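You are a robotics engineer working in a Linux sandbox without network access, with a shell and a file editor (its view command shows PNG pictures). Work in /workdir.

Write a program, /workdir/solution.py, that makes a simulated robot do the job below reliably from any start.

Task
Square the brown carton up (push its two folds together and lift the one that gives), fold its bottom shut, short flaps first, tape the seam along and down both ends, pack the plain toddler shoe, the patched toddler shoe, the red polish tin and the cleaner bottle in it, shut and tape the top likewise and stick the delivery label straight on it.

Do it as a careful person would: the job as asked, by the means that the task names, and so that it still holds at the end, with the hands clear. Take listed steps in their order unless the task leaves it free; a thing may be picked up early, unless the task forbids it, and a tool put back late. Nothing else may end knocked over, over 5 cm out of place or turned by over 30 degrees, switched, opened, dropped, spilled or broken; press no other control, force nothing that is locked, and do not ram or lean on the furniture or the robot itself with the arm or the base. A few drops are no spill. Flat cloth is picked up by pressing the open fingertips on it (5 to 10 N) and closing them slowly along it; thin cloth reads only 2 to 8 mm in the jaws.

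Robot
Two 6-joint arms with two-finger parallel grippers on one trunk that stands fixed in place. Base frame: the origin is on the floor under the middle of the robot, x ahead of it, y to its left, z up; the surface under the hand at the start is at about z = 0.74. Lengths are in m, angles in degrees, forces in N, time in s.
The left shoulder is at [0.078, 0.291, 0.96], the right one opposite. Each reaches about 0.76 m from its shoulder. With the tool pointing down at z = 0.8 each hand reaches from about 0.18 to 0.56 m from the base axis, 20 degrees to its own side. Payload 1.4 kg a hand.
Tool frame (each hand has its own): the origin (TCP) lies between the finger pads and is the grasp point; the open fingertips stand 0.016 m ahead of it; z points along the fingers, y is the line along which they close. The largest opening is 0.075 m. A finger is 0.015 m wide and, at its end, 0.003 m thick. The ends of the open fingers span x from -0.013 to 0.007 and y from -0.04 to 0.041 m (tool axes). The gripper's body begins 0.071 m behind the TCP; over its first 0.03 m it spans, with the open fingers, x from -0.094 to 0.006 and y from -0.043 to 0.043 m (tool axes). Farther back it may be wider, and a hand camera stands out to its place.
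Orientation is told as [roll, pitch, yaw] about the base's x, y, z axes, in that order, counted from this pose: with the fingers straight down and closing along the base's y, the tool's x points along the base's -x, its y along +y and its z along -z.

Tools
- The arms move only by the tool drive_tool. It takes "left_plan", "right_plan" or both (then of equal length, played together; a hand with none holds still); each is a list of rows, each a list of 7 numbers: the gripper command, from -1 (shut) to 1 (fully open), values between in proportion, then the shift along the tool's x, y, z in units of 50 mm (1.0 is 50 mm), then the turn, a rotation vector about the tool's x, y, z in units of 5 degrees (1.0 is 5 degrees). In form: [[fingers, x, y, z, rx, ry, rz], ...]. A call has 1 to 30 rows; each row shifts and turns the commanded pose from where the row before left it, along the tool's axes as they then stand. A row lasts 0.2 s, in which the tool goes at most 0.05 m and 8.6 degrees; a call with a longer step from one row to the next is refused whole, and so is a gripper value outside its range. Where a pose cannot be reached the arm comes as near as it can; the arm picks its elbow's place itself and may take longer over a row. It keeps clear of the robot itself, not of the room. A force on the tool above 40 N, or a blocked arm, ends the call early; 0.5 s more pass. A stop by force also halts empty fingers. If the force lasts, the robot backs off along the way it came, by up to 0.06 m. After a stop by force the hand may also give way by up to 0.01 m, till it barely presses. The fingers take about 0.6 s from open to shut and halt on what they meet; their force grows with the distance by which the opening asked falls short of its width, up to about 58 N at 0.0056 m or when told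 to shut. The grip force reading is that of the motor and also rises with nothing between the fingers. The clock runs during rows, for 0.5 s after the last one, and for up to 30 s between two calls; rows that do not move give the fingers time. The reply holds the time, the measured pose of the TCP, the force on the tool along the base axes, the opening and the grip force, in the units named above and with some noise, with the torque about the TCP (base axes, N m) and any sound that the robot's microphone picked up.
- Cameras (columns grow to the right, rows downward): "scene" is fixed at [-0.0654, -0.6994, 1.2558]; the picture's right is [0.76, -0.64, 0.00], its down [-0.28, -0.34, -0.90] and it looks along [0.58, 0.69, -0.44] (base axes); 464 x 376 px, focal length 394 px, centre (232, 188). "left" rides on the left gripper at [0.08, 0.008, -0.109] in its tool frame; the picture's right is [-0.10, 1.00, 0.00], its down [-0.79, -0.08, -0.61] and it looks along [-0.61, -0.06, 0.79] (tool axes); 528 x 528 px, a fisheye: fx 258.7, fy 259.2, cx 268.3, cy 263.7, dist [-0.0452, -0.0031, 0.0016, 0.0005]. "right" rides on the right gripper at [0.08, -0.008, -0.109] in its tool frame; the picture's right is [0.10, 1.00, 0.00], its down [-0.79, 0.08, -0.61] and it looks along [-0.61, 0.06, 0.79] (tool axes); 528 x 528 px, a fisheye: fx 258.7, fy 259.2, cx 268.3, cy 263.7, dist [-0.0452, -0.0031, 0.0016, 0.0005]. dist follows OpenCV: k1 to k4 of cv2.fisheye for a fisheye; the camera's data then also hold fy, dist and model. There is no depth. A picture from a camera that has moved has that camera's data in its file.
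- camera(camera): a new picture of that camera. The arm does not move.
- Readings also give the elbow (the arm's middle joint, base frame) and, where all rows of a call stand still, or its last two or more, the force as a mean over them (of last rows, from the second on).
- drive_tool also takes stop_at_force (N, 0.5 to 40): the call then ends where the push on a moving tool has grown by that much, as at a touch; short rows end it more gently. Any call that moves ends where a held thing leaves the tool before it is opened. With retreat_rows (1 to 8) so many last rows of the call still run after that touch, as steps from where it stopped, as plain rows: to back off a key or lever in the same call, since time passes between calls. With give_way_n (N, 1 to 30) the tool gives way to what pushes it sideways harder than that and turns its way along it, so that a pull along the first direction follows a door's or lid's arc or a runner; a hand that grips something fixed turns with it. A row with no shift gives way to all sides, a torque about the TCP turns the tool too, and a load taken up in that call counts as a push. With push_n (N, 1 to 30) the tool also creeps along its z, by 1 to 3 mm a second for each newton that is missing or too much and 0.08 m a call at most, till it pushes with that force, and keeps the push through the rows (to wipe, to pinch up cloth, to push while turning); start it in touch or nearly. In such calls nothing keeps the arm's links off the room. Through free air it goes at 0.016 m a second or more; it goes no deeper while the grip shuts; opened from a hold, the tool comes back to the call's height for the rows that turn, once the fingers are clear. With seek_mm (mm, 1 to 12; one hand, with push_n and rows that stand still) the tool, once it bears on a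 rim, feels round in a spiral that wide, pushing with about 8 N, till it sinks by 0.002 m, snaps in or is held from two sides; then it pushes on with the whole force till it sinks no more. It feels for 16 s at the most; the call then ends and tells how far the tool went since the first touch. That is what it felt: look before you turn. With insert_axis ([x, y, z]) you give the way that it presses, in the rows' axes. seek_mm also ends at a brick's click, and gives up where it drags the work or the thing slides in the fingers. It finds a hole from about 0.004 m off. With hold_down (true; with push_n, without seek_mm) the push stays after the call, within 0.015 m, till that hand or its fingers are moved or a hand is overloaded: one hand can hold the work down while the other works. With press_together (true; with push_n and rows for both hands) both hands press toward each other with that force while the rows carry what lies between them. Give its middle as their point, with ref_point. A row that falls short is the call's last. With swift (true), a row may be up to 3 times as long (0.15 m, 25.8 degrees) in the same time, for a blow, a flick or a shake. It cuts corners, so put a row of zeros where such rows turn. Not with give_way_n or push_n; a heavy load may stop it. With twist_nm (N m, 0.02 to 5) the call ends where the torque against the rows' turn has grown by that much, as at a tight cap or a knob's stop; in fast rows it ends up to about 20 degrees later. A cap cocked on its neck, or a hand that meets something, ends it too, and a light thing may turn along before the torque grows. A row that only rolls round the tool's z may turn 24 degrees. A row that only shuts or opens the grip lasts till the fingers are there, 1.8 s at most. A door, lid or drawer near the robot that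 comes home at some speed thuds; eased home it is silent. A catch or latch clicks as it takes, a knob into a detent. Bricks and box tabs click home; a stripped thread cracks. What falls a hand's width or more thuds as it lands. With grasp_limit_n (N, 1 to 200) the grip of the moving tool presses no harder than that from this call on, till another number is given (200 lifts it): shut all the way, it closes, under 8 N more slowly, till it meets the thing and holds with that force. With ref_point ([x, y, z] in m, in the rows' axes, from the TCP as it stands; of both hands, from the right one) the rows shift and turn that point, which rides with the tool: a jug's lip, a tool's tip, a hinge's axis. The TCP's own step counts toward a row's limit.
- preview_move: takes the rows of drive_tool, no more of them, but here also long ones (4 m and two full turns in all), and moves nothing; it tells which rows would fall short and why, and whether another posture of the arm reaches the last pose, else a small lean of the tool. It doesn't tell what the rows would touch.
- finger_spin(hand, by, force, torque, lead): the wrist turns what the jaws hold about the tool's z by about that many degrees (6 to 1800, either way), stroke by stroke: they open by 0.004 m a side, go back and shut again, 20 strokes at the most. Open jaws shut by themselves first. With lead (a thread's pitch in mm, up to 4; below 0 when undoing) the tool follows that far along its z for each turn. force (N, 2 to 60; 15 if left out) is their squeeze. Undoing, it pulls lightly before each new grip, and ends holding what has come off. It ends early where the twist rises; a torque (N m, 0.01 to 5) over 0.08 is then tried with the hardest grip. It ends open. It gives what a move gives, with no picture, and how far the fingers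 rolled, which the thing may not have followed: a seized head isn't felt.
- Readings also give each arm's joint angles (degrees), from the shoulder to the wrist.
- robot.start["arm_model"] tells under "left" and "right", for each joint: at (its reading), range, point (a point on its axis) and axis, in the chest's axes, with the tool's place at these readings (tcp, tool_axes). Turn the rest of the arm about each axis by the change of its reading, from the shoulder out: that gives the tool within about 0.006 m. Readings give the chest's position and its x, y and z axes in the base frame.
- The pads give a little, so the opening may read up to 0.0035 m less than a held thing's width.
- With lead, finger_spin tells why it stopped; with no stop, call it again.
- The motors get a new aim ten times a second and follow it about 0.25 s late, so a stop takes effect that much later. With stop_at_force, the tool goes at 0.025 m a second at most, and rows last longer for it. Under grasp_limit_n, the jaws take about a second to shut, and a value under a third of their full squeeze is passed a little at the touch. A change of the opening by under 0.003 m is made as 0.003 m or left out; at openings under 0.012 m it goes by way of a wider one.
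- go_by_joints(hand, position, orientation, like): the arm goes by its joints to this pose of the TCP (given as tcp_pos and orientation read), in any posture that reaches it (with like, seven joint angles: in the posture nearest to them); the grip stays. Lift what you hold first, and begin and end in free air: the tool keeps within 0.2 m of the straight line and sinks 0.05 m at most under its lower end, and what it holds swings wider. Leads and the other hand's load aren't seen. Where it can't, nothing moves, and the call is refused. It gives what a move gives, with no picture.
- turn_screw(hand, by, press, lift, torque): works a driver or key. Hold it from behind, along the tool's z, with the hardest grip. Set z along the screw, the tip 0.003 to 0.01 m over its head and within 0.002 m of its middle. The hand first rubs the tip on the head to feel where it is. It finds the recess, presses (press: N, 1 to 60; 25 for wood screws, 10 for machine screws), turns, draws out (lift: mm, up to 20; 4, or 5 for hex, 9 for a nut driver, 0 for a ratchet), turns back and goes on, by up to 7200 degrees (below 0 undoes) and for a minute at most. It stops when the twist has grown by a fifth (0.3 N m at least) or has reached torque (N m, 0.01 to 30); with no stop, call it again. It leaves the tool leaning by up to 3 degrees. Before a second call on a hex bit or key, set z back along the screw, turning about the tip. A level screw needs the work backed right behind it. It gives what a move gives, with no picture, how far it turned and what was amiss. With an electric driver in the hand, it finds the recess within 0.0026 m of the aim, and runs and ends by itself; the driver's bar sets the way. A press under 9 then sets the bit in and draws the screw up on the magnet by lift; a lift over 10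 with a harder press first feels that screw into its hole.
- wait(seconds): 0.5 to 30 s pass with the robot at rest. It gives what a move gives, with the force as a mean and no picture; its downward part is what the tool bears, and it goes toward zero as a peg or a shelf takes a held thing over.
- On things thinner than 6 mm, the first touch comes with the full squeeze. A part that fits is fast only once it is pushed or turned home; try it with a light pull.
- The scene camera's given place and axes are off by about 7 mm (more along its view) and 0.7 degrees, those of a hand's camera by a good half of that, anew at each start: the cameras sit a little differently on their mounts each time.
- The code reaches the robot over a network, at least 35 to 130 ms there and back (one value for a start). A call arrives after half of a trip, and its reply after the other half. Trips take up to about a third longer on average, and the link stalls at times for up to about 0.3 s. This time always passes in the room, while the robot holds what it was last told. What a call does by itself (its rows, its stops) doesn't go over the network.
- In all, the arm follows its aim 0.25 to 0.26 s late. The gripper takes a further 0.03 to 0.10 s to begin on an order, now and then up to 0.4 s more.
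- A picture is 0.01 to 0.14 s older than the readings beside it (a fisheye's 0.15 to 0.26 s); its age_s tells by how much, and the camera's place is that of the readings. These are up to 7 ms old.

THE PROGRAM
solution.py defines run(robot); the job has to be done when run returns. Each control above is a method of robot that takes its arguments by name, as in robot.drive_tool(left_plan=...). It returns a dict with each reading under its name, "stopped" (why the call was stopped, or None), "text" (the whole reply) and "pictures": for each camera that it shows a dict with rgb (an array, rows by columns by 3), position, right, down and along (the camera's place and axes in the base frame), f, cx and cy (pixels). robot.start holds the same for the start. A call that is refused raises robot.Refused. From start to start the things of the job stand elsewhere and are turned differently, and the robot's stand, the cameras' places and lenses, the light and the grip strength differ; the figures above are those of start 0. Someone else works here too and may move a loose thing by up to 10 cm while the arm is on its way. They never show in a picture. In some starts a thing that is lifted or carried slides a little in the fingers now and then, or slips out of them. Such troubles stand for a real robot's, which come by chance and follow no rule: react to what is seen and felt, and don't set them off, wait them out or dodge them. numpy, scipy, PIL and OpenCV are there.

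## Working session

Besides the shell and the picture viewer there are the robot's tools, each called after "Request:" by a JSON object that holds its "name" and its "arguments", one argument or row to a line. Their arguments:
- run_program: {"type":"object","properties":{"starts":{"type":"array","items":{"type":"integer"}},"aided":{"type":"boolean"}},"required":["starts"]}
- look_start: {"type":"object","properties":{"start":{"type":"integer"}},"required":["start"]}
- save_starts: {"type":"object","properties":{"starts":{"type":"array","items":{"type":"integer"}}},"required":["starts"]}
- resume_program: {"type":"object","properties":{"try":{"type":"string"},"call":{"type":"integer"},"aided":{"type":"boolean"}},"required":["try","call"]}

Start 0 reads:
clock: 0.0
left_tcp_pos: [0.2946, 0.1601, 1.0033]
left_orientation: [0.2, -0.2, -0.3]
left_ft_force: [-0.8, 0.6, -1.0]
left_ft_torque: [0.02, 0.0, -0.02]
left_opening: 0.0751
left_grasp_force: 0.1
left_joint angles: [26.9, 8.7, 0.0, 89.8, 81.4, 90.2, 26.6]
left_elbow: [0.114, 0.2729, 1.2209]
right_tcp_pos: [0.2604, -0.0848, 1.0038]
right_orientation: [0.1, -0.3, 0.2]
right_ft_force: [-0.6, -0.8, 0.0]
right_ft_torque: [0.0, -0.04, -0.01]
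right_opening: 0.0751
right_grasp_force: 0.0
right_joint angles: [41.4, 11.8, 0.0, 86.1, 81.9, 90.1, 41.2]
right_elbow: [0.1149, -0.2509, 1.2178]
chest position: [-0.0001, 0.0, 0.96]
chest axes: [[1.0, 0.0, 0.0], [0.0, 1.0, 0.0], [0.0, 0.0, 1.0]]
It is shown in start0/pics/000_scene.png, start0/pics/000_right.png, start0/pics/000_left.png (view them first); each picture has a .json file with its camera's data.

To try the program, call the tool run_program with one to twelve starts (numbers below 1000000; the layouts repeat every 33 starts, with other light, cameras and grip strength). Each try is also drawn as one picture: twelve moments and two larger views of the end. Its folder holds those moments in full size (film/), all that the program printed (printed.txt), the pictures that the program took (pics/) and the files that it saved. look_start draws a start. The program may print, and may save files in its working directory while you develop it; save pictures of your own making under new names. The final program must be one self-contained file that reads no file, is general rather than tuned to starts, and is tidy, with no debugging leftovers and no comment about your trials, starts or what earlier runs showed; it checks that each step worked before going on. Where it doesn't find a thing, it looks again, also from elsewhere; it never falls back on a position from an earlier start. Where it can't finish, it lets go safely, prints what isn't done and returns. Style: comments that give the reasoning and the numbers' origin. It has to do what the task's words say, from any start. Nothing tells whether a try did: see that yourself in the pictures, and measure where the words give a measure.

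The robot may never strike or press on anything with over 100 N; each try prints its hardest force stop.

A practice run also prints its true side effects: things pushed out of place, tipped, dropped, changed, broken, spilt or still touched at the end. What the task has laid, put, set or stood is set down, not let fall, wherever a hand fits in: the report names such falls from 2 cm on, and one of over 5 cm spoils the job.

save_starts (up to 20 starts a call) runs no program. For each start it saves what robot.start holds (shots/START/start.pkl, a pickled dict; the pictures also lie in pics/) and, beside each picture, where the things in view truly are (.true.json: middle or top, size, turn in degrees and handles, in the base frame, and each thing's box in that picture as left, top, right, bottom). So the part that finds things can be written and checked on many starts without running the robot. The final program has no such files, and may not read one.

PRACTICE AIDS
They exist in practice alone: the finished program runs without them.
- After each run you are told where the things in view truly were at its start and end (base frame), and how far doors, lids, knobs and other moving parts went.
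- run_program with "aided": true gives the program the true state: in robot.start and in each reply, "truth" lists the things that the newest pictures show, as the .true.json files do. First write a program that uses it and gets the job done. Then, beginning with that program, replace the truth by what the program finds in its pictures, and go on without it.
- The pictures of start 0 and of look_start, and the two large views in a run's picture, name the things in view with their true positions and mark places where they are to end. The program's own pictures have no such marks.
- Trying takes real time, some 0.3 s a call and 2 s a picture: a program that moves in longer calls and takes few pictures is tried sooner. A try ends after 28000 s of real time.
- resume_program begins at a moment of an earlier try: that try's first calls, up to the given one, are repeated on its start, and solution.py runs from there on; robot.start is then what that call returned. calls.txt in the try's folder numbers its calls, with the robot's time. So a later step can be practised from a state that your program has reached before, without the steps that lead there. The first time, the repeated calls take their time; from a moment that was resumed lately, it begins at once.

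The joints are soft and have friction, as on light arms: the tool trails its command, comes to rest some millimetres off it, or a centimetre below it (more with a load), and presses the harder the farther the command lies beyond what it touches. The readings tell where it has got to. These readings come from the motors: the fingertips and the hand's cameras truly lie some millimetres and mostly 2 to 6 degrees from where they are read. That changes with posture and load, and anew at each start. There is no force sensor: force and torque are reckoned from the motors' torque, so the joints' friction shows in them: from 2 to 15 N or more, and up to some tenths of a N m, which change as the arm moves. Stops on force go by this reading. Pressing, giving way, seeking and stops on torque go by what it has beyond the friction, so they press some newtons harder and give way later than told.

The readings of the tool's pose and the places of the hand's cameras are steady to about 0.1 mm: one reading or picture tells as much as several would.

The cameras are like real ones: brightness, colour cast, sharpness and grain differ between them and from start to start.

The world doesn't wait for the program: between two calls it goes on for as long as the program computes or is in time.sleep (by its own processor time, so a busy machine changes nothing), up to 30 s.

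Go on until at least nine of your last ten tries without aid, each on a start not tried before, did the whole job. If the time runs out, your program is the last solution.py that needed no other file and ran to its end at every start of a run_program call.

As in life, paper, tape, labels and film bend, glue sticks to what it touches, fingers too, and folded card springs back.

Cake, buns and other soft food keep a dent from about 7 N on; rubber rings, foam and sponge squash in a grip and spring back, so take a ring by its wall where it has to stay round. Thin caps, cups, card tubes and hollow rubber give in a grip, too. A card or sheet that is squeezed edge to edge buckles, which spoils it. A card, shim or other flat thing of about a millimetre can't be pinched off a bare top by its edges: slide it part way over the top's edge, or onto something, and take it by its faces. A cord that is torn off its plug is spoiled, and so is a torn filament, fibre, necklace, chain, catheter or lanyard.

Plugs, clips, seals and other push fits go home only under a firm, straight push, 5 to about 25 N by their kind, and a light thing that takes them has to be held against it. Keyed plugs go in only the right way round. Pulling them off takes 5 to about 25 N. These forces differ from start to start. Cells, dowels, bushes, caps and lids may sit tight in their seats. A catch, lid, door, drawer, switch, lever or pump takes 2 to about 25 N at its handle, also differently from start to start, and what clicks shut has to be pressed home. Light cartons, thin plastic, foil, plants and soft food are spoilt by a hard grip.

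```bash
cd /workdir; ls -laR . | head -50; cat start0/pics/*.json; nproc; free -g; python3 -c "import sys, numpy, scipy, cv2, PIL; print(sys.version, numpy.__version__, scipy.__version__, cv2.__version__)"
```

```text
.:
total 16
drwxr-xr-x  4 agent agent 4096 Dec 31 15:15 .
drwxr-xr-x 22 root  root  4096 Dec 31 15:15 ..
drwxr-xr-x  2 agent agent 4096 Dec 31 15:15 pics
drwxr-xr-x  3 agent agent 4096 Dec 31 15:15 start0

./pics:
total 8
drwxr-xr-x 2 agent agent 4096 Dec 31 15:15 .
drwxr-xr-x 4 agent agent 4096 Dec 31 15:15 ..

./start0:
total 12
drwxr-xr-x 3 agent agent 4096 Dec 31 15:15 .
drwxr-xr-x 4 agent agent 4096 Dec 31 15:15 ..
drwxr-xr-x 2 agent agent 4096 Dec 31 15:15 pics

./start0/pics:
total 1044
drwxr-xr-x 2 agent agent   4096 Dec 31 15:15 .
drwxr-xr-x 3 agent agent   4096 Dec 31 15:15 ..
-rw-r--r-- 1 agent agent    275 Jan  1  1970 000_left.json
-rw-r--r-- 1 agent agent 362235 Jan  1  1970 000_left.png
-rw-r--r-- 1 agent agent    276 Jan  1  1970 000_right.json
-rw-r--r-- 1 agent agent 394105 Jan  1  1970 000_right.png
-rw-r--r-- 1 agent agent    200 Jan  1  1970 000_scene.json
-rw-r--r-- 1 agent agent 285361 Jan  1  1970 000_scene.png
{"position": [0.2144, 0.1681, 1.1127], "right": [0.1021, 0.9948, 0.0033], "down": [0.7843, -0.0825, 0.615], "along": [0.6119, -0.0603, -0.7886], "f": 258.7, "cx": 268.3, "cy": 263.7, "fy": 259.2, "dist": [-0.0452, -0.0031, 0.0016, 0.0005], "model": "fisheye", "age_s": 0.207}{"position": [0.1804, -0.0941, 1.1135], "right": [-0.1011, 0.9949, 0.0016], "down": [0.7838, 0.0787, 0.6159], "along": [0.6127, 0.0636, -0.7878], "f": 258.7, "cx": 268.3, "cy": 263.7, "fy": 259.2, "dist": [-0.0452, -0.0031, 0.0016, 0.0005], "model": "fisheye", "age_s": 0.212}{"position": [-0.0654, -0.6994, 1.2558], "right": [0.7643, -0.6448, 0.0], "down":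 [-0.2829, -0.3353, -0.8986], "along": [0.5794, 0.6869, -0.4387], "f": 393.7, "cx": 232.0, "cy": 188.0, "age_s": 0.029}2
               total        used        free      shared  buff/cache   available
Mem:               3           0           3           0           0           3
Swap:              0           0           0
3.13.15 (main, Aug  5 2026, 12:25:43) [GCC 15.3.0] 2.3.5 1.16.1 4.12.0
```

View /workdir/start0/pics/000_scene.png

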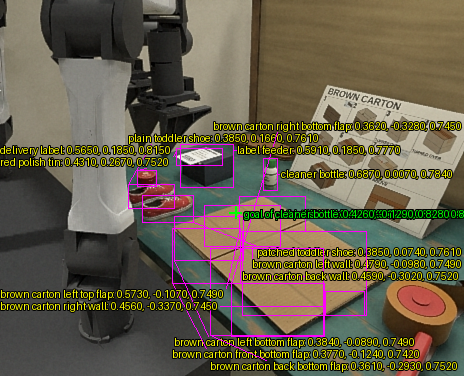

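View /workdir/start0/pics/000_right.png

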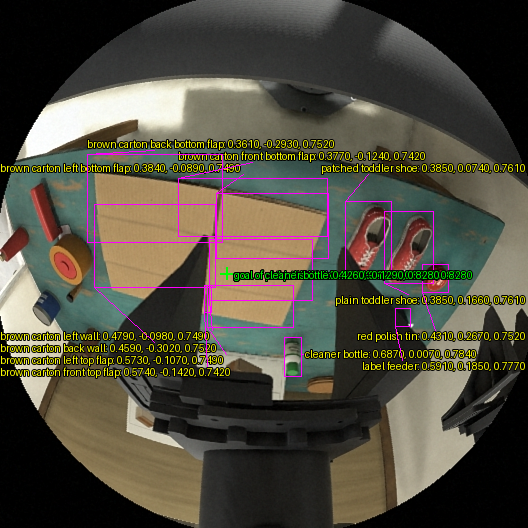

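View /workdir/start0/pics/000_left.png

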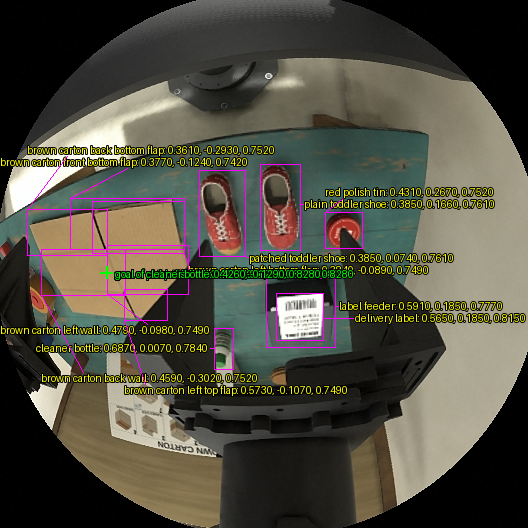

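Request:
{"name": "save_starts", "arguments": {
  "starts": [0,1,2,3,4,5,6,7,8,9,10,11,12,13,14,15,16,17,18,19]
}}

```text
shots/0: start.pkl, pics/000_scene.true.json, pics/000_right.true.json, pics/000_left.true.json
shots/1: start.pkl, pics/000_scene.true.json, pics/000_right.true.json, pics/000_left.true.json
shots/2: start.pkl, pics/000_scene.true.json, pics/000_right.true.json, pics/000_left.true.json
shots/3: start.pkl, pics/000_scene.true.json, pics/000_right.true.json, pics/000_left.true.json
shots/4: start.pkl, pics/000_scene.true.json, pics/000_right.true.json, pics/000_left.true.json
shots/5: start.pkl, pics/000_scene.true.json, pics/000_right.true.json, pics/000_left.true.json
shots/6: start.pkl, pics/000_scene.true.json, pics/000_right.true.json, pics/000_left.true.json
shots/7: start.pkl, pics/000_scene.true.json, pics/000_right.true.json, pics/000_left.true.json
shots/8: start.pkl, pics/000_scene.true.json, pics/000_right.true.json, pics/000_left.true.json
shots/9: start.pkl, pics/000_scene.true.json, pics/000_right.true.json, pics/000_left.true.json
shots/10: start.pkl, pics/000_scene.true.json, pics/000_right.true.json, pics/000_left.true.json
shots/11: start.pkl, pics/000_scene.true.json, pics/000_right.true.json, pics/000_left.true.json
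shots/12: start.pkl, pics/000_scene.true.json, pics/000_right.true.json, pics/000_left.true.json
shots/13: start.pkl, pics/000_scene.true.json, pics/000_right.true.json, pics/000_left.true.json
shots/14: start.pkl, pics/000_scene.true.json, pics/000_right.true.json, pics/000_left.true.json
shots/15: start.pkl, pics/000_scene.true.json, pics/000_right.true.json, pics/000_left.true.json
shots/16: start.pkl, pics/000_scene.true.json, pics/000_right.true.json, pics/000_left.true.json
shots/17: start.pkl, pics/000_scene.true.json, pics/000_right.true.json, pics/000_left.true.json
shots/18: start.pkl, pics/000_scene.true.json, pics/000_right.true.json, pics/000_left.true.json
shots/19: start.pkl, pics/000_scene.true.json, pics/000_right.true.json, pics/000_left.true.json
```

Request:
{"name": "look_start", "arguments": {
  "start": 1
}}

```text
clock: 0.0
left_tcp_pos: [0.2566, 0.096, 1.0027]
left_orientation: [0.0, -0.2, -0.3]
left_ft_force: [-0.7, 0.5, -1.3]
left_ft_torque: [0.0, -0.01, 0.01]
left_opening: 0.075
left_grasp_force: 0.1
left_joint angles: [40.4, 9.5, 0.0, 89.0, 81.3, 90.2, 40.1]
left_elbow: [0.1081, 0.2591, 1.2199]
right_tcp_pos: [0.3198, -0.2309, 1.0028]
right_orientation: [0.3, 0.0, 0.3]
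right_ft_force: [0.1, -0.7, 0.5]
right_ft_torque: [-0.01, -0.01, 0.02]
right_opening: 0.075
right_grasp_force: 0.0
right_joint angles: [12.7, 8.7, 0.0, 90.1, 81.1, 89.7, 12.4]
right_elbow: [0.1179, -0.287, 1.221]
chest position: [-0.0, 0.0001, 0.9598]
chest axes: [[1.0, -0.0002, 0.0], [0.0002, 1.0, 0.0], [0.0, 0.0, 1.0]]
pictures: runs/002_start1/pics/000_scene.png, runs/002_start1/pics/000_right.png, runs/002_start1/pics/000_left.png
```

```bash
cd /workdir; ls . shots/0 shots/0/pics runs; cat shots/0/pics/000_scene.true.json; python3 -c "
import pickle
d=pickle.load(open('shots/0/start.pkl','rb'))
for k,v in d.items():
    if k=='pictures':
        for c,p in v.items(): print(c,{a:(b if a!='rgb' else b.shape) for a,b in p.items()})
    else: print(k,repr(v))
"
```

```text
.:
pics
runs
shots
start0

runs:
002_start1

shots/0:
pics
start.pkl

shots/0/pics:
000_left.json
000_left.png
000_left.true.json
000_right.json
000_right.png
000_right.true.json
000_scene.json
000_scene.png
000_scene.true.json
{"time_s": 0.0, "things": [{"name": "plain toddler shoe", "centre": [0.385, 0.166, 0.761], "size": [0.055, 0.144, 0.042], "yaw": -88.0, "tilt": 0, "foot_top_z": [0.74, 0.782], "box": [128, 184, 174, 208]}, {"name": "brown carton inside", "top": [0.426, -0.129, 0.828], "size": [0.228, 0.158], "yaw": -95.0}, {"name": "patched toddler shoe", "centre": [0.385, 0.074, 0.761], "size": [0.055, 0.144, 0.042], "yaw": -91.0, "tilt": 0, "foot_top_z": [0.74, 0.782], "box": [142, 195, 193, 222]}, {"name": "red polish tin", "centre": [0.431, 0.267, 0.752], "size": [0.058, 0.058, 0.024], "yaw": 167.0, "tilt": 0, "foot_top_z": [0.74, 0.764], "box": [137, 170, 156, 186]}, {"name": "cleaner bottle", "centre": [0.687, 0.007, 0.784], "size": [0.038, 0.038, 0.089], "yaw": 69.0, "tilt": 0, "foot_top_z":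 [0.74, 0.829], "box": [263, 158, 277, 190]}, {"name": "delivery label", "centre": [0.565, 0.185, 0.815], "size": [0.076, 0.114, 0.0], "yaw": -90.0, "tilt": 0, "foot_top_z": [0.814, 0.816], "box": [176, 148, 222, 165]}, {"name": "brown carton left bottom flap", "centre": [0.384, -0.089, 0.749], "handles": [[0.347, -0.113, 0.75]], "moves": "turns", "axis": [-0.09, -0.99, 0.03], "pivot": [0.427, -0.093, 0.749], "now": 0.0, "shut_open": [90.0, 0.0], "box": [174, 216, 243, 260]}, {"name": "brown carton front bottom flap", "centre": [0.377, -0.124, 0.742], "handles": [[0.346, -0.082, 0.742]], "moves": "turns", "axis": [0.09, 1.0, 0.0], "pivot": [0.42, -0.128, 0.742], "now": 0.0, "shut_open": [90.0, 0.0], "box": [172, 228, 240, 283]}, {"name": "brown carton left wall", "centre": [0.479, -0.098, 0.749], "moves": "turns", "axis": [-1.0, 0.09, 0.0], "pivot": [0.471, -0.183, 0.75], "now": 2.0, "shut_open": [90.0, 0.0], "box": [204, 205, 280, 246]}, {"name": "brown carton back bottom flap", "centre": [0.361, -0.293, 0.752], "handles": [[0.323, -0.329, 0.752]], "moves": "turns", "axis": [-0.09, -1.0, 0.0], "pivot": [0.404, -0.297, 0.752], "now": 0.0, "shut_open": [90.0, 0.0], "box": [210, 248, 323, 335]}, {"name": "brown carton right bottom flap", "centre": [0.362, -0.328, 0.745], "handles": [[0.33, -0.298, 0.744]], "moves": "turns", "axis": [0.09, 0.99, -0.03], "pivot": [0.405, -0.332, 0.745], "now": -0.0, "shut_open": [90.0, 0.0], "box": [231, 283, 324, 336]}, {"name": "label feeder", "centre": [0.591, 0.185, 0.777], "size": [0.12, 0.118, 0.075], "yaw": -90.0, "tilt": 0, "foot_top_z": [0.74, 0.815], "box": [180, 144, 233, 187]}, {"name": "brown carton back wall", "centre": [0.459, -0.302, 0.752], "moves": "turns", "axis": [-1.0, 0.09, 0.0], "pivot": [0.448, -0.422, 0.75], "now": 178.0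, "shut_open": [90.0, 0.0], "box": [242, 231, 366, 315]}, {"name": "brown carton left top flap", "centre": [0.573, -0.107, 0.749], "handles": [[0.608, -0.11, 0.749]], "moves": "turns", "axis": [0.09, 0.99, -0.03], "pivot": [0.53, -0.103, 0.749], "now": 0.0, "shut_open": [90.0, 0.0], "box": [239, 196, 305, 231]}, {"name": "brown carton right wall", "centre": [0.456, -0.337, 0.745], "moves": "turns", "axis": [-1.0, 0.09, 0.0], "pivot": [0.464, -0.253, 0.743], "now": 2.0, "shut_open": [90.0, 0.0], "box": [325, 291, 364, 315]}, {"name": "brown carton front top flap", "centre": [0.574, -0.142, 0.742], "handles": [[0.608, -0.146, 0.742]], "moves": "turns", "axis": [-0.09, -1.0, 0.0], "pivot": [0.531, -0.138, 0.742], "now": 0.0, "shut_open": [90.0, 0.0]}]}stopped None
text 'clock: 0.0\nleft_tcp_pos: [0.2946, 0.1601, 1.0033]\nleft_orientation: [0.2, -0.2, -0.3]\nleft_ft_force: [-0.8, 0.6, -1.0]\nleft_ft_torque: [0.02, 0.0, -0.02]\nleft_opening: 0.0751\nleft_grasp_force: 0.1\nleft_joint angles: [26.9, 8.7, 0.0, 89.8, 81.4, 90.2, 26.6]\nleft_elbow: [0.114, 0.2729, 1.2209]\nright_tcp_pos: [0.2604, -0.0848, 1.0038]\nright_orientation: [0.1, -0.3, 0.2]\nright_ft_force: [-0.6, -0.8, 0.0]\nright_ft_torque: [0.0, -0.04, -0.01]\nright_opening: 0.0751\nright_grasp_force: 0.0\nright_joint angles: [41.4, 11.8, 0.0, 86.1, 81.9, 90.1, 41.2]\nright_elbow: [0.1149, -0.2509, 1.2178]\nchest position: [-0.0001, 0.0, 0.96]\nchest axes: [[1.0, 0.0, 0.0], [0.0, 1.0, 0.0], [0.0, 0.0, 1.0]]'
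clock 0.0
left_tcp_pos [0.2946, 0.1601, 1.0033]
left_orientation [0.2, -0.2, -0.3]
left_ft_force [-0.8, 0.6, -1.0]
left_ft_torque [0.02, 0.0, -0.02]
left_opening 0.0751
left_grasp_force 0.1
left_joint angles [26.9, 8.7, 0.0, 89.8, 81.4, 90.2, 26.6]
left_elbow [0.114, 0.2729, 1.2209]
right_tcp_pos [0.2604, -0.0848, 1.0038]
right_orientation [0.1, -0.3, 0.2]
right_ft_force [-0.6, -0.8, 0.0]
right_ft_torque [0.0, -0.04, -0.01]
right_opening 0.0751
right_grasp_force 0.0
right_joint angles [41.4, 11.8, 0.0, 86.1, 81.9, 90.1, 41.2]
right_elbow [0.1149, -0.2509, 1.2178]
chest position [-0.0001, 0.0, 0.96]
chest axes [[1.0, 0.0, 0.0], [0.0, 1.0, 0.0], [0.0, 0.0, 1.0]]
scene {'position': array([-0.0654, -0.6994,  1.2558]), 'right': array([ 0.7643, -0.6448,  0.    ]), 'down': array([-0.2829, -0.3353, -0.8986]), 'along': array([ 0.5794,  0.6869, -0.4387]), 'f': 393.7, 'cx': 232.0, 'cy': 188.0, 'age_s': 0.029, 'rgb': (376, 464, 3)}
right {'position': array([ 0.1804, -0.0941,  1.1135]), 'right': array([-0.1011,  0.9949,  0.0016]), 'down': array([0.7838, 0.0787, 0.6159]), 'along': array([ 0.6127,  0.0636, -0.7878]), 'f': 258.7, 'cx': 268.3, 'cy': 263.7, 'fy': 259.2, 'dist': array([-0.0452, -0.0031,  0.0016,  0.0005]), 'model': 'fisheye', 'age_s': 0.212, 'rgb': (528, 528, 3)}
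left {'position': array([0.2144, 0.1681, 1.1127]), 'right': array([0.1021, 0.9948, 0.0033]), 'down': array([ 0.7843, -0.0825,  0.615 ]), 'along': array([ 0.6119, -0.0603, -0.7886]), 'f': 258.7, 'cx': 268.3, 'cy': 263.7, 'fy': 259.2, 'dist': array([-0.0452, -0.0031,  0.0016,  0.0005]), 'model': 'fisheye', 'age_s': 0.207, 'rgb': (528, 528, 3)}
arm_model {'left': {'at': [26.85, 8.74, 0.0, 89.78, 81.37, 90.24, 26.6], 'range': [[-148.0, 173.0], [-88.0, 118.0], [0.0, 0.0], [2.0, 175.0], [-88.0, 88.0], [2.0, 178.0], [-118.0, 118.0]], 'point': [[0.06, 0.3, -0.0409], [0.0778, 0.2909, 0.0], [0.0778, 0.2909, 0.0], [0.1136, 0.2728, 0.2609], [0.3377, 0.1594, 0.284], [0.3731, 0.1415, 0.2101], [0.338, 0.1594, 0.1747]], 'axis': [[0.0, 0.0, -1.0], [0.4517, 0.8922, 0.0], [0.0, 0.0, 0.0], [0.4517, 0.8922, 0.0], [0.4517, 0.8922, 0.0], [0.8922, -0.4517, 0.002], [-0.0037, -0.0028, 1.0]], 'slides': [False, False, False, False, False, False, False], 'tcp': [0.2945, 0.16, 0.0435], 'tool_axes': [[-1.0, 0.0045, -0.0037], [0.0045, 1.0, 0.0028], [0.0037, 0.0028, -1.0]]}, 'right': {'at': [41.42, 11.77, 0.0, 86.1, 81.86, 90.08, 41.18], 'range': [[-148.0, 173.0], [-88.0, 118.0], [0.0, 0.0], [2.0, 175.0], [-88.0, 88.0], [2.0, 178.0], [-118.0, 118.0]], 'point': [[0.06, -0.3, -0.0409], [0.075, -0.2867, 0.0], [0.075, -0.2867, 0.0], [0.1154, -0.2511, 0.2584], [0.3035, -0.0851, 0.2844], [0.3334, -0.0588, 0.2105], [0.304, -0.0848, 0.1751]], 'axis': [[0.0, 0.0, 1.0], [-0.6616, 0.7499, 0.0], [0.0, 0.0, 0.0], [-0.6616, 0.7499, 0.0], [-0.6616, 0.7499, 0.0], [-0.7499, -0.6616, -0.0048], [0.0045, 0.0022, -1.0]], 'slides': [False, False, False, False, False, False, False], 'tcp': [0.2605, -0.0847, 0.0439], 'tool_axes': [[-1.0, -0.0043, -0.0045], [-0.0043, 1.0, 0.0022], [0.0045, 0.0022, -1.0]]}}
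```

View /workdir/runs/002_start1/pics/000_scene.png

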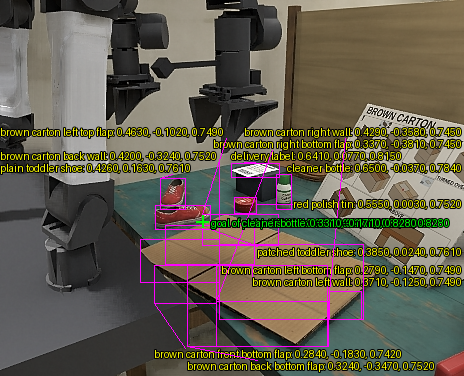

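```bash
cd /workdir; mkdir -p v; cat > dumptrue.py <<'E'
import json,sys,glob
def things(s):
    T={}
    for c in ['scene','left','right']:
        for t in json.load(open(f'shots/{s}/pics/000_{c}.true.json'))['things']:
            T.setdefault(t['name'],t)
    return T
if __name__=='__main__':
    for s in map(int,sys.argv[1:]):
        print('---',s)
        for n,t in sorted(things(s).items()):
            print(n,{k:v for k,v in t.items() if k not in('name','box')})
E
python3 dumptrue.py 0 1
python3 -c "
import cv2
for c in ['scene','left','right']:
    im=cv2.imread(f'shots/0/pics/000_{c}.png'); cv2.imwrite(f'v/s0_{c}.png',cv2.resize(im,None,fx=2.6 if c=='scene' else 2,fy=2.6 if c=='scene' else 2,interpolation=cv2.INTER_CUBIC))
"
```

```text
--- 0
brown carton back bottom flap {'centre': [0.361, -0.293, 0.752], 'handles': [[0.323, -0.329, 0.752]], 'moves': 'turns', 'axis': [-0.09, -1.0, 0.0], 'pivot': [0.404, -0.297, 0.752], 'now': 0.0, 'shut_open': [90.0, 0.0]}
brown carton back wall {'centre': [0.459, -0.302, 0.752], 'moves': 'turns', 'axis': [-1.0, 0.09, 0.0], 'pivot': [0.448, -0.422, 0.75], 'now': 178.0, 'shut_open': [90.0, 0.0]}
brown carton front bottom flap {'centre': [0.377, -0.124, 0.742], 'handles': [[0.346, -0.082, 0.742]], 'moves': 'turns', 'axis': [0.09, 1.0, 0.0], 'pivot': [0.42, -0.128, 0.742], 'now': 0.0, 'shut_open': [90.0, 0.0]}
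brown carton front top flap {'centre': [0.574, -0.142, 0.742], 'handles': [[0.608, -0.146, 0.742]], 'moves': 'turns', 'axis': [-0.09, -1.0, 0.0], 'pivot': [0.531, -0.138, 0.742], 'now': 0.0, 'shut_open': [90.0, 0.0]}
brown carton inside {'top': [0.426, -0.129, 0.828], 'size': [0.228, 0.158], 'yaw': -95.0}
brown carton left bottom flap {'centre': [0.384, -0.089, 0.749], 'handles': [[0.347, -0.113, 0.75]], 'moves': 'turns', 'axis': [-0.09, -0.99, 0.03], 'pivot': [0.427, -0.093, 0.749], 'now': 0.0, 'shut_open': [90.0, 0.0]}
brown carton left top flap {'centre': [0.573, -0.107, 0.749], 'handles': [[0.608, -0.11, 0.749]], 'moves': 'turns', 'axis': [0.09, 0.99, -0.03], 'pivot': [0.53, -0.103, 0.749], 'now': 0.0, 'shut_open': [90.0, 0.0]}
brown carton left wall {'centre': [0.479, -0.098, 0.749], 'moves': 'turns', 'axis': [-1.0, 0.09, 0.0], 'pivot': [0.471, -0.183, 0.75], 'now': 2.0, 'shut_open': [90.0, 0.0]}
brown carton right bottom flap {'centre': [0.362, -0.328, 0.745], 'handles': [[0.33, -0.298, 0.744]], 'moves': 'turns', 'axis': [0.09, 0.99, -0.03], 'pivot': [0.405, -0.332, 0.745], 'now': -0.0, 'shut_open': [90.0, 0.0]}
brown carton right wall {'centre': [0.456, -0.337, 0.745], 'moves': 'turns', 'axis': [-1.0, 0.09, 0.0], 'pivot': [0.464, -0.253, 0.743], 'now': 2.0, 'shut_open': [90.0, 0.0]}
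cleaner bottle {'centre': [0.687, 0.007, 0.784], 'size': [0.038, 0.038, 0.089], 'yaw': 69.0, 'tilt': 0, 'foot_top_z': [0.74, 0.829]}
delivery label {'centre': [0.565, 0.185, 0.815], 'size': [0.076, 0.114, 0.0], 'yaw': -90.0, 'tilt': 0, 'foot_top_z': [0.814, 0.816]}
label feeder {'centre': [0.591, 0.185, 0.777], 'size': [0.12, 0.118, 0.075], 'yaw': -90.0, 'tilt': 0, 'foot_top_z': [0.74, 0.815]}
patched toddler shoe {'centre': [0.385, 0.074, 0.761], 'size': [0.055, 0.144, 0.042], 'yaw': -91.0, 'tilt': 0, 'foot_top_z': [0.74, 0.782]}
plain toddler shoe {'centre': [0.385, 0.166, 0.761], 'size': [0.055, 0.144, 0.042], 'yaw': -88.0, 'tilt': 0, 'foot_top_z': [0.74, 0.782]}
red polish tin {'centre': [0.431, 0.267, 0.752], 'size': [0.058, 0.058, 0.024], 'yaw': 167.0, 'tilt': 0, 'foot_top_z': [0.74, 0.764]}
--- 1
brown carton {'centre': [0.38, -0.159, 0.742], 'size': [0.24, 0.111, 0.004], 'yaw': -76.0, 'tilt': 0, 'foot_top_z': [0.74, 0.743]}
brown carton back bottom flap {'centre': [0.324, -0.347, 0.752], 'handles': [[0.3, -0.394, 0.752]], 'moves': 'turns', 'axis': [0.24, -0.97, 0.0], 'pivot': [0.366, -0.337, 0.752], 'now': 0.0, 'shut_open': [90.0, 0.0]}
brown carton back wall {'centre': [0.42, -0.324, 0.752], 'moves': 'turns', 'axis': [-0.97, -0.24, 0.0], 'pivot': [0.449, -0.44, 0.75], 'now': 178.0, 'shut_open': [90.0, 0.0]}
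brown carton front bottom flap {'centre': [0.284, -0.183, 0.742], 'handles': [[0.241, -0.153, 0.742]], 'moves': 'turns', 'axis': [-0.24, 0.97, 0.0], 'pivot': [0.326, -0.172, 0.742], 'now': 0.0, 'shut_open': [90.0, 0.0]}
brown carton front top flap {'centre': [0.476, -0.135, 0.742], 'handles': [[0.509, -0.127, 0.742]], 'moves': 'turns', 'axis': [0.24, -0.97, 0.0], 'pivot': [0.434, -0.145, 0.742], 'now': 0.0, 'shut_open': [90.0, 0.0]}
brown carton inside {'top': [0.331, -0.171, 0.828], 'size': [0.228, 0.158], 'yaw': -76.0}
brown carton left bottom flap {'centre': [0.279, -0.147, 0.749], 'handles': [[0.252, -0.182, 0.75]], 'moves': 'turns', 'axis': [0.24, -0.97, 0.03], 'pivot': [0.321, -0.137, 0.749], 'now': 0.0, 'shut_open': [90.0, 0.0]}
brown carton left top flap {'centre': [0.463, -0.102, 0.749], 'handles': [[0.497, -0.094, 0.749]], 'moves': 'turns', 'axis': [-0.24, 0.97, -0.03], 'pivot': [0.421, -0.112, 0.749], 'now': 0.0, 'shut_open': [90.0, 0.0]}
brown carton left wall {'centre': [0.371, -0.125, 0.749], 'moves': 'turns', 'axis': [-0.97, -0.24, 0.0], 'pivot': [0.392, -0.207, 0.75], 'now': 2.0, 'shut_open': [90.0, 0.0]}
brown carton right bottom flap {'centre': [0.337, -0.381, 0.745], 'handles': [[0.296, -0.362, 0.744]], 'moves': 'turns', 'axis': [-0.24, 0.97, -0.03], 'pivot': [0.378, -0.37, 0.745], 'now': -0.0, 'shut_open': [90.0, 0.0]}
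brown carton right wall {'centre': [0.429, -0.358, 0.745], 'moves': 'turns', 'axis': [-0.97, -0.24, 0.0], 'pivot': [0.408, -0.275, 0.743], 'now': 2.0, 'shut_open': [90.0, 0.0]}
cleaner bottle {'centre': [0.65, -0.037, 0.784], 'size': [0.038, 0.038, 0.089], 'yaw': 3.0, 'tilt': 0, 'foot_top_z': [0.74, 0.829]}
delivery label {'centre': [0.641, 0.077, 0.815], 'size': [0.076, 0.114, 0.0], 'yaw': -86.0, 'tilt': 0, 'foot_top_z': [0.814, 0.816]}
patched toddler shoe {'centre': [0.385, 0.024, 0.761], 'size': [0.055, 0.144, 0.042], 'yaw': -91.0, 'tilt': 0, 'foot_top_z': [0.74, 0.782]}
plain toddler shoe {'centre': [0.426, 0.163, 0.761], 'size': [0.055, 0.144, 0.042], 'yaw': 142.0, 'tilt': 0, 'foot_top_z': [0.74, 0.782]}
red polish tin {'centre': [0.555, 0.003, 0.752], 'size': [0.058, 0.058, 0.024], 'yaw': -89.0, 'tilt': 0, 'foot_top_z': [0.74, 0.764]}
```

View /workdir/v/s0_scene.png

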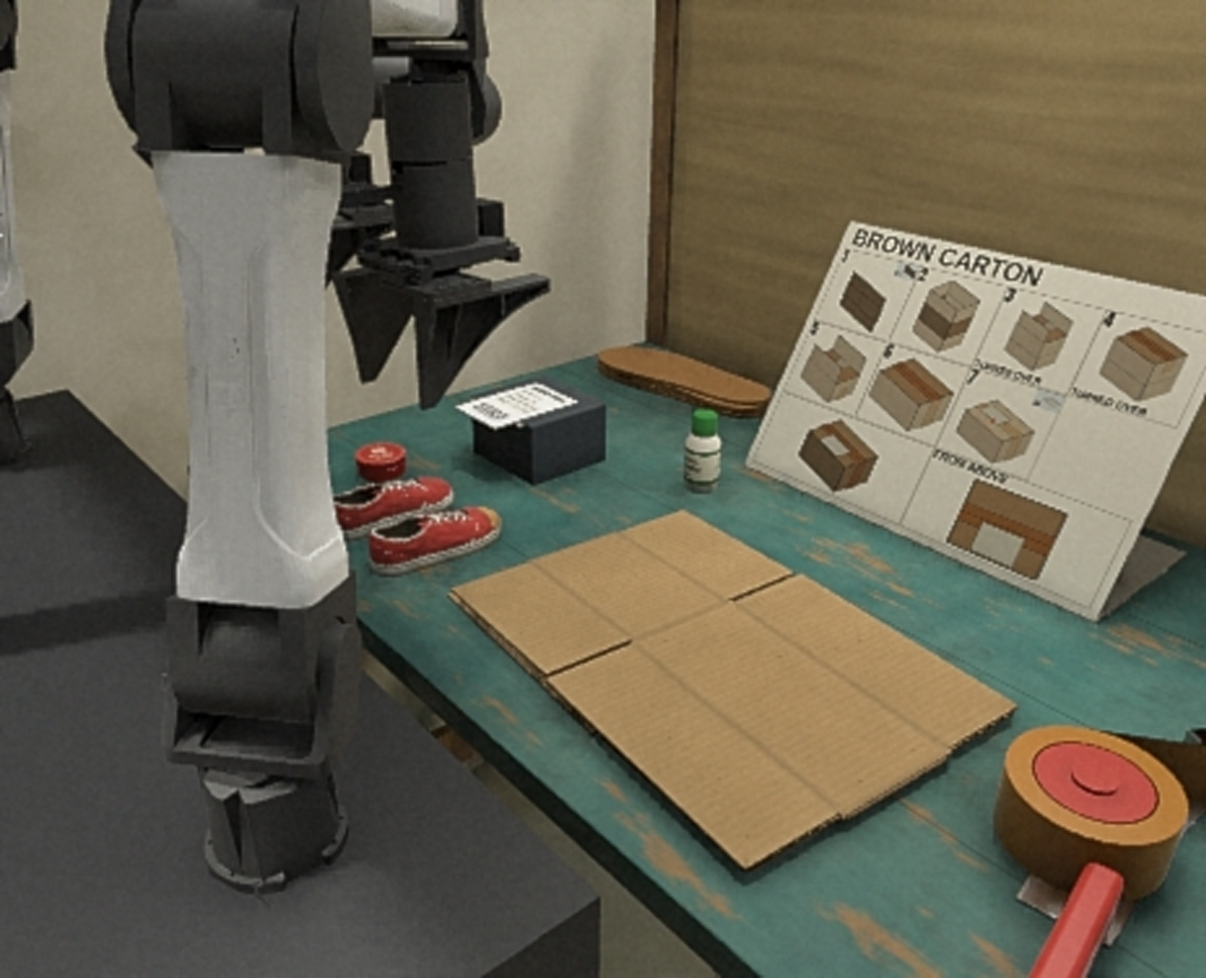

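View /workdir/v/s0_right.png

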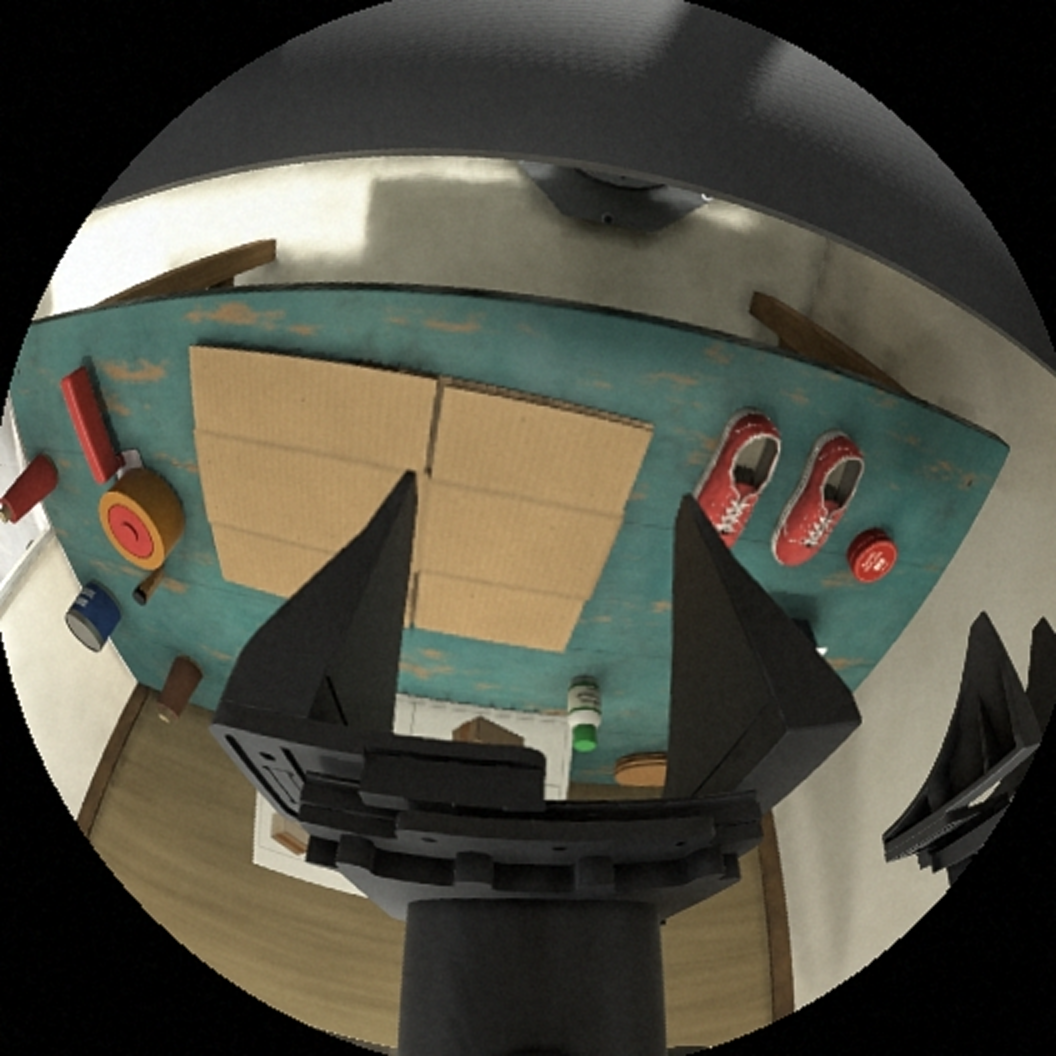

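Request:
{"name": "save_starts", "arguments": {
  "starts": [20,21,22,23,24,25,26,27,28,29,30,31,32,33,34,35]
}}

```text
shots/20: start.pkl, pics/000_scene.true.json, pics/000_right.true.json, pics/000_left.true.json
shots/21: start.pkl, pics/000_scene.true.json, pics/000_right.true.json, pics/000_left.true.json
shots/22: start.pkl, pics/000_scene.true.json, pics/000_right.true.json, pics/000_left.true.json
shots/23: start.pkl, pics/000_scene.true.json, pics/000_right.true.json, pics/000_left.true.json
shots/24: start.pkl, pics/000_scene.true.json, pics/000_right.true.json, pics/000_left.true.json
shots/25: start.pkl, pics/000_scene.true.json, pics/000_right.true.json, pics/000_left.true.json
shots/26: start.pkl, pics/000_scene.true.json, pics/000_right.true.json, pics/000_left.true.json
shots/27: start.pkl, pics/000_scene.true.json, pics/000_right.true.json, pics/000_left.true.json
shots/28: start.pkl, pics/000_scene.true.json, pics/000_right.true.json, pics/000_left.true.json
shots/29: start.pkl, pics/000_scene.true.json, pics/000_right.true.json, pics/000_left.true.json
shots/30: start.pkl, pics/000_scene.true.json, pics/000_right.true.json, pics/000_left.true.json
shots/31: start.pkl, pics/000_scene.true.json, pics/000_right.true.json, pics/000_left.true.json
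shots/32: start.pkl, pics/000_scene.true.json, pics/000_right.true.json, pics/000_left.true.json
shots/33: start.pkl, pics/000_scene.true.json, pics/000_right.true.json, pics/000_left.true.json
shots/34: start.pkl, pics/000_scene.true.json, pics/000_right.true.json, pics/000_left.true.json
shots/35: start.pkl, pics/000_scene.true.json, pics/000_right.true.json, pics/000_left.true.json
```

```bash
cd /workdir; cat > mont.py <<'E'
import cv2,numpy as np,sys
def mont(ims,cols,out,scale=1.0,labels=None):
    ims=[cv2.resize(i,None,fx=scale,fy=scale,interpolation=cv2.INTER_AREA if scale<1 else cv2.INTER_CUBIC) for i in ims]
    h=max(i.shape[0] for i in ims); w=max(i.shape[1] for i in ims)
    rows=(len(ims)+cols-1)//cols
    M=np.zeros((rows*h,cols*w,3),np.uint8)
    for k,i in enumerate(ims):
        r,c=divmod(k,cols); M[r*h:r*h+i.shape[0],c*w:c*w+i.shape[1]]=i
        if labels: cv2.putText(M,str(labels[k]),(c*w+4,r*h+16),0,0.55,(0,255,255),2)
    cv2.imwrite(out,M)
E
python3 -c "
from mont import *
S=range(12)
mont([cv2.imread(f'shots/{s}/pics/000_scene.png') for s in S],4,'v/m1.png',1,list(S))
"
python3 - <<'E'
from dumptrue import *
for s in range(36):
    T=things(s)
    print(s,[ (n, t['centre'][:2], t.get('yaw'),t.get('size')) for n,t in T.items() if 'carton' not in n and 'shoe' not in n and 'tin' not in n and 'bottle' not in n and 'label' not in n], T['brown carton inside'])
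E
```

```text
0 [] {'name': 'brown carton inside', 'top': [0.426, -0.129, 0.828], 'size': [0.228, 0.158], 'yaw': -95.0}
1 [] {'name': 'brown carton inside', 'top': [0.331, -0.171, 0.828], 'size': [0.228, 0.158], 'yaw': -76.0}
2 [] {'name': 'brown carton inside', 'top': [0.385, 0.001, 0.828], 'size': [0.228, 0.158], 'yaw': -95.0}
3 [] {'name': 'brown carton inside', 'top': [0.318, -0.054, 0.828], 'size': [0.228, 0.158], 'yaw': -62.0}
4 [] {'name': 'brown carton inside', 'top': [0.377, -0.007, 0.828], 'size': [0.228, 0.158], 'yaw': -112.0}
5 [] {'name': 'brown carton inside', 'top': [0.268, -0.108, 0.828], 'size': [0.228, 0.158], 'yaw': -75.0}
6 [] {'name': 'brown carton inside', 'top': [0.457, -0.183, 0.828], 'size': [0.228, 0.158], 'yaw': -72.0}
7 [] {'name': 'brown carton inside', 'top': [0.292, -0.122, 0.828], 'size': [0.228, 0.158], 'yaw': -103.0}
8 [] {'name': 'brown carton inside', 'top': [0.451, -0.216, 0.828], 'size': [0.228, 0.158], 'yaw': -85.0}
9 [] {'name': 'brown carton inside', 'top': [0.388, -0.042, 0.828], 'size': [0.228, 0.158], 'yaw': -88.0}
10 [] {'name': 'brown carton inside', 'top': [0.334, -0.113, 0.828], 'size': [0.228, 0.158], 'yaw': -93.0}
11 [] {'name': 'brown carton inside', 'top': [0.435, -0.189, 0.828], 'size': [0.228, 0.158], 'yaw': -104.0}
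12 [] {'name': 'brown carton inside', 'top': [0.314, -0.171, 0.828], 'size': [0.228, 0.158], 'yaw': -96.0}
13 [] {'name': 'brown carton inside', 'top': [0.357, -0.224, 0.828], 'size': [0.228, 0.158], 'yaw': -74.0}
14 [] {'name': 'brown carton inside', 'top': [0.361, -0.044, 0.828], 'size': [0.228, 0.158], 'yaw': -93.0}
15 [] {'name': 'brown carton inside', 'top': [0.453, -0.16, 0.828], 'size': [0.228, 0.158], 'yaw': -78.0}
16 [] {'name': 'brown carton inside', 'top': [0.41, -0.119, 0.828], 'size': [0.228, 0.158], 'yaw': -66.0}
17 [] {'name': 'brown carton inside', 'top': [0.385, -0.126, 0.828], 'size': [0.228, 0.158], 'yaw': -59.0}
18 [] {'name': 'brown carton inside', 'top': [0.356, -0.065, 0.828], 'size': [0.228, 0.158], 'yaw': -109.0}
19 [] {'name': 'brown carton inside', 'top': [0.332, -0.068, 0.828], 'size': [0.228, 0.158], 'yaw': -111.0}
20 [] {'name': 'brown carton inside', 'top': [0.41, -0.165, 0.828], 'size': [0.228, 0.158], 'yaw': -90.0}
21 [] {'name': 'brown carton inside', 'top': [0.437, -0.072, 0.828], 'size': [0.228, 0.158], 'yaw': -77.0}
22 [] {'name': 'brown carton inside', 'top': [0.398, -0.168, 0.828], 'size': [0.228, 0.158], 'yaw': -106.0}
23 [] {'name': 'brown carton inside', 'top': [0.36, -0.165, 0.828], 'size': [0.228, 0.158], 'yaw': -90.0}
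24 [] {'name': 'brown carton inside', 'top': [0.313, -0.149, 0.828], 'size': [0.228, 0.158], 'yaw': -90.0}
25 [] {'name': 'brown carton inside', 'top': [0.304, -0.078, 0.828], 'size': [0.228, 0.158], 'yaw': -95.0}
26 [] {'name': 'brown carton inside', 'top': [0.441, -0.073, 0.828], 'size': [0.228, 0.158], 'yaw': -96.0}
27 [] {'name': 'brown carton inside', 'top': [0.41, -0.055, 0.828], 'size': [0.228, 0.158], 'yaw': -87.0}
28 [] {'name': 'brown carton inside', 'top': [0.433, -0.147, 0.828], 'size': [0.228, 0.158], 'yaw': -95.0}
29 [] {'name': 'brown carton inside', 'top': [0.435, -0.15, 0.828], 'size': [0.228, 0.158], 'yaw': -74.0}
30 [] {'name': 'brown carton inside', 'top': [0.442, -0.051, 0.828], 'size': [0.228, 0.158], 'yaw': -74.0}
31 [] {'name': 'brown carton inside', 'top': [0.264, -0.153, 0.828], 'size': [0.228, 0.158], 'yaw': -71.0}
32 [] {'name': 'brown carton inside', 'top': [0.428, -0.154, 0.828], 'size': [0.228, 0.158], 'yaw': -93.0}
33 [] {'name': 'brown carton inside', 'top': [0.426, -0.129, 0.828], 'size': [0.228, 0.158], 'yaw': -95.0}
34 [] {'name': 'brown carton inside', 'top': [0.331, -0.171, 0.828], 'size': [0.228, 0.158], 'yaw': -76.0}
35 [] {'name': 'brown carton inside', 'top': [0.385, 0.001, 0.828], 'size': [0.228, 0.158], 'yaw': -95.0}
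```

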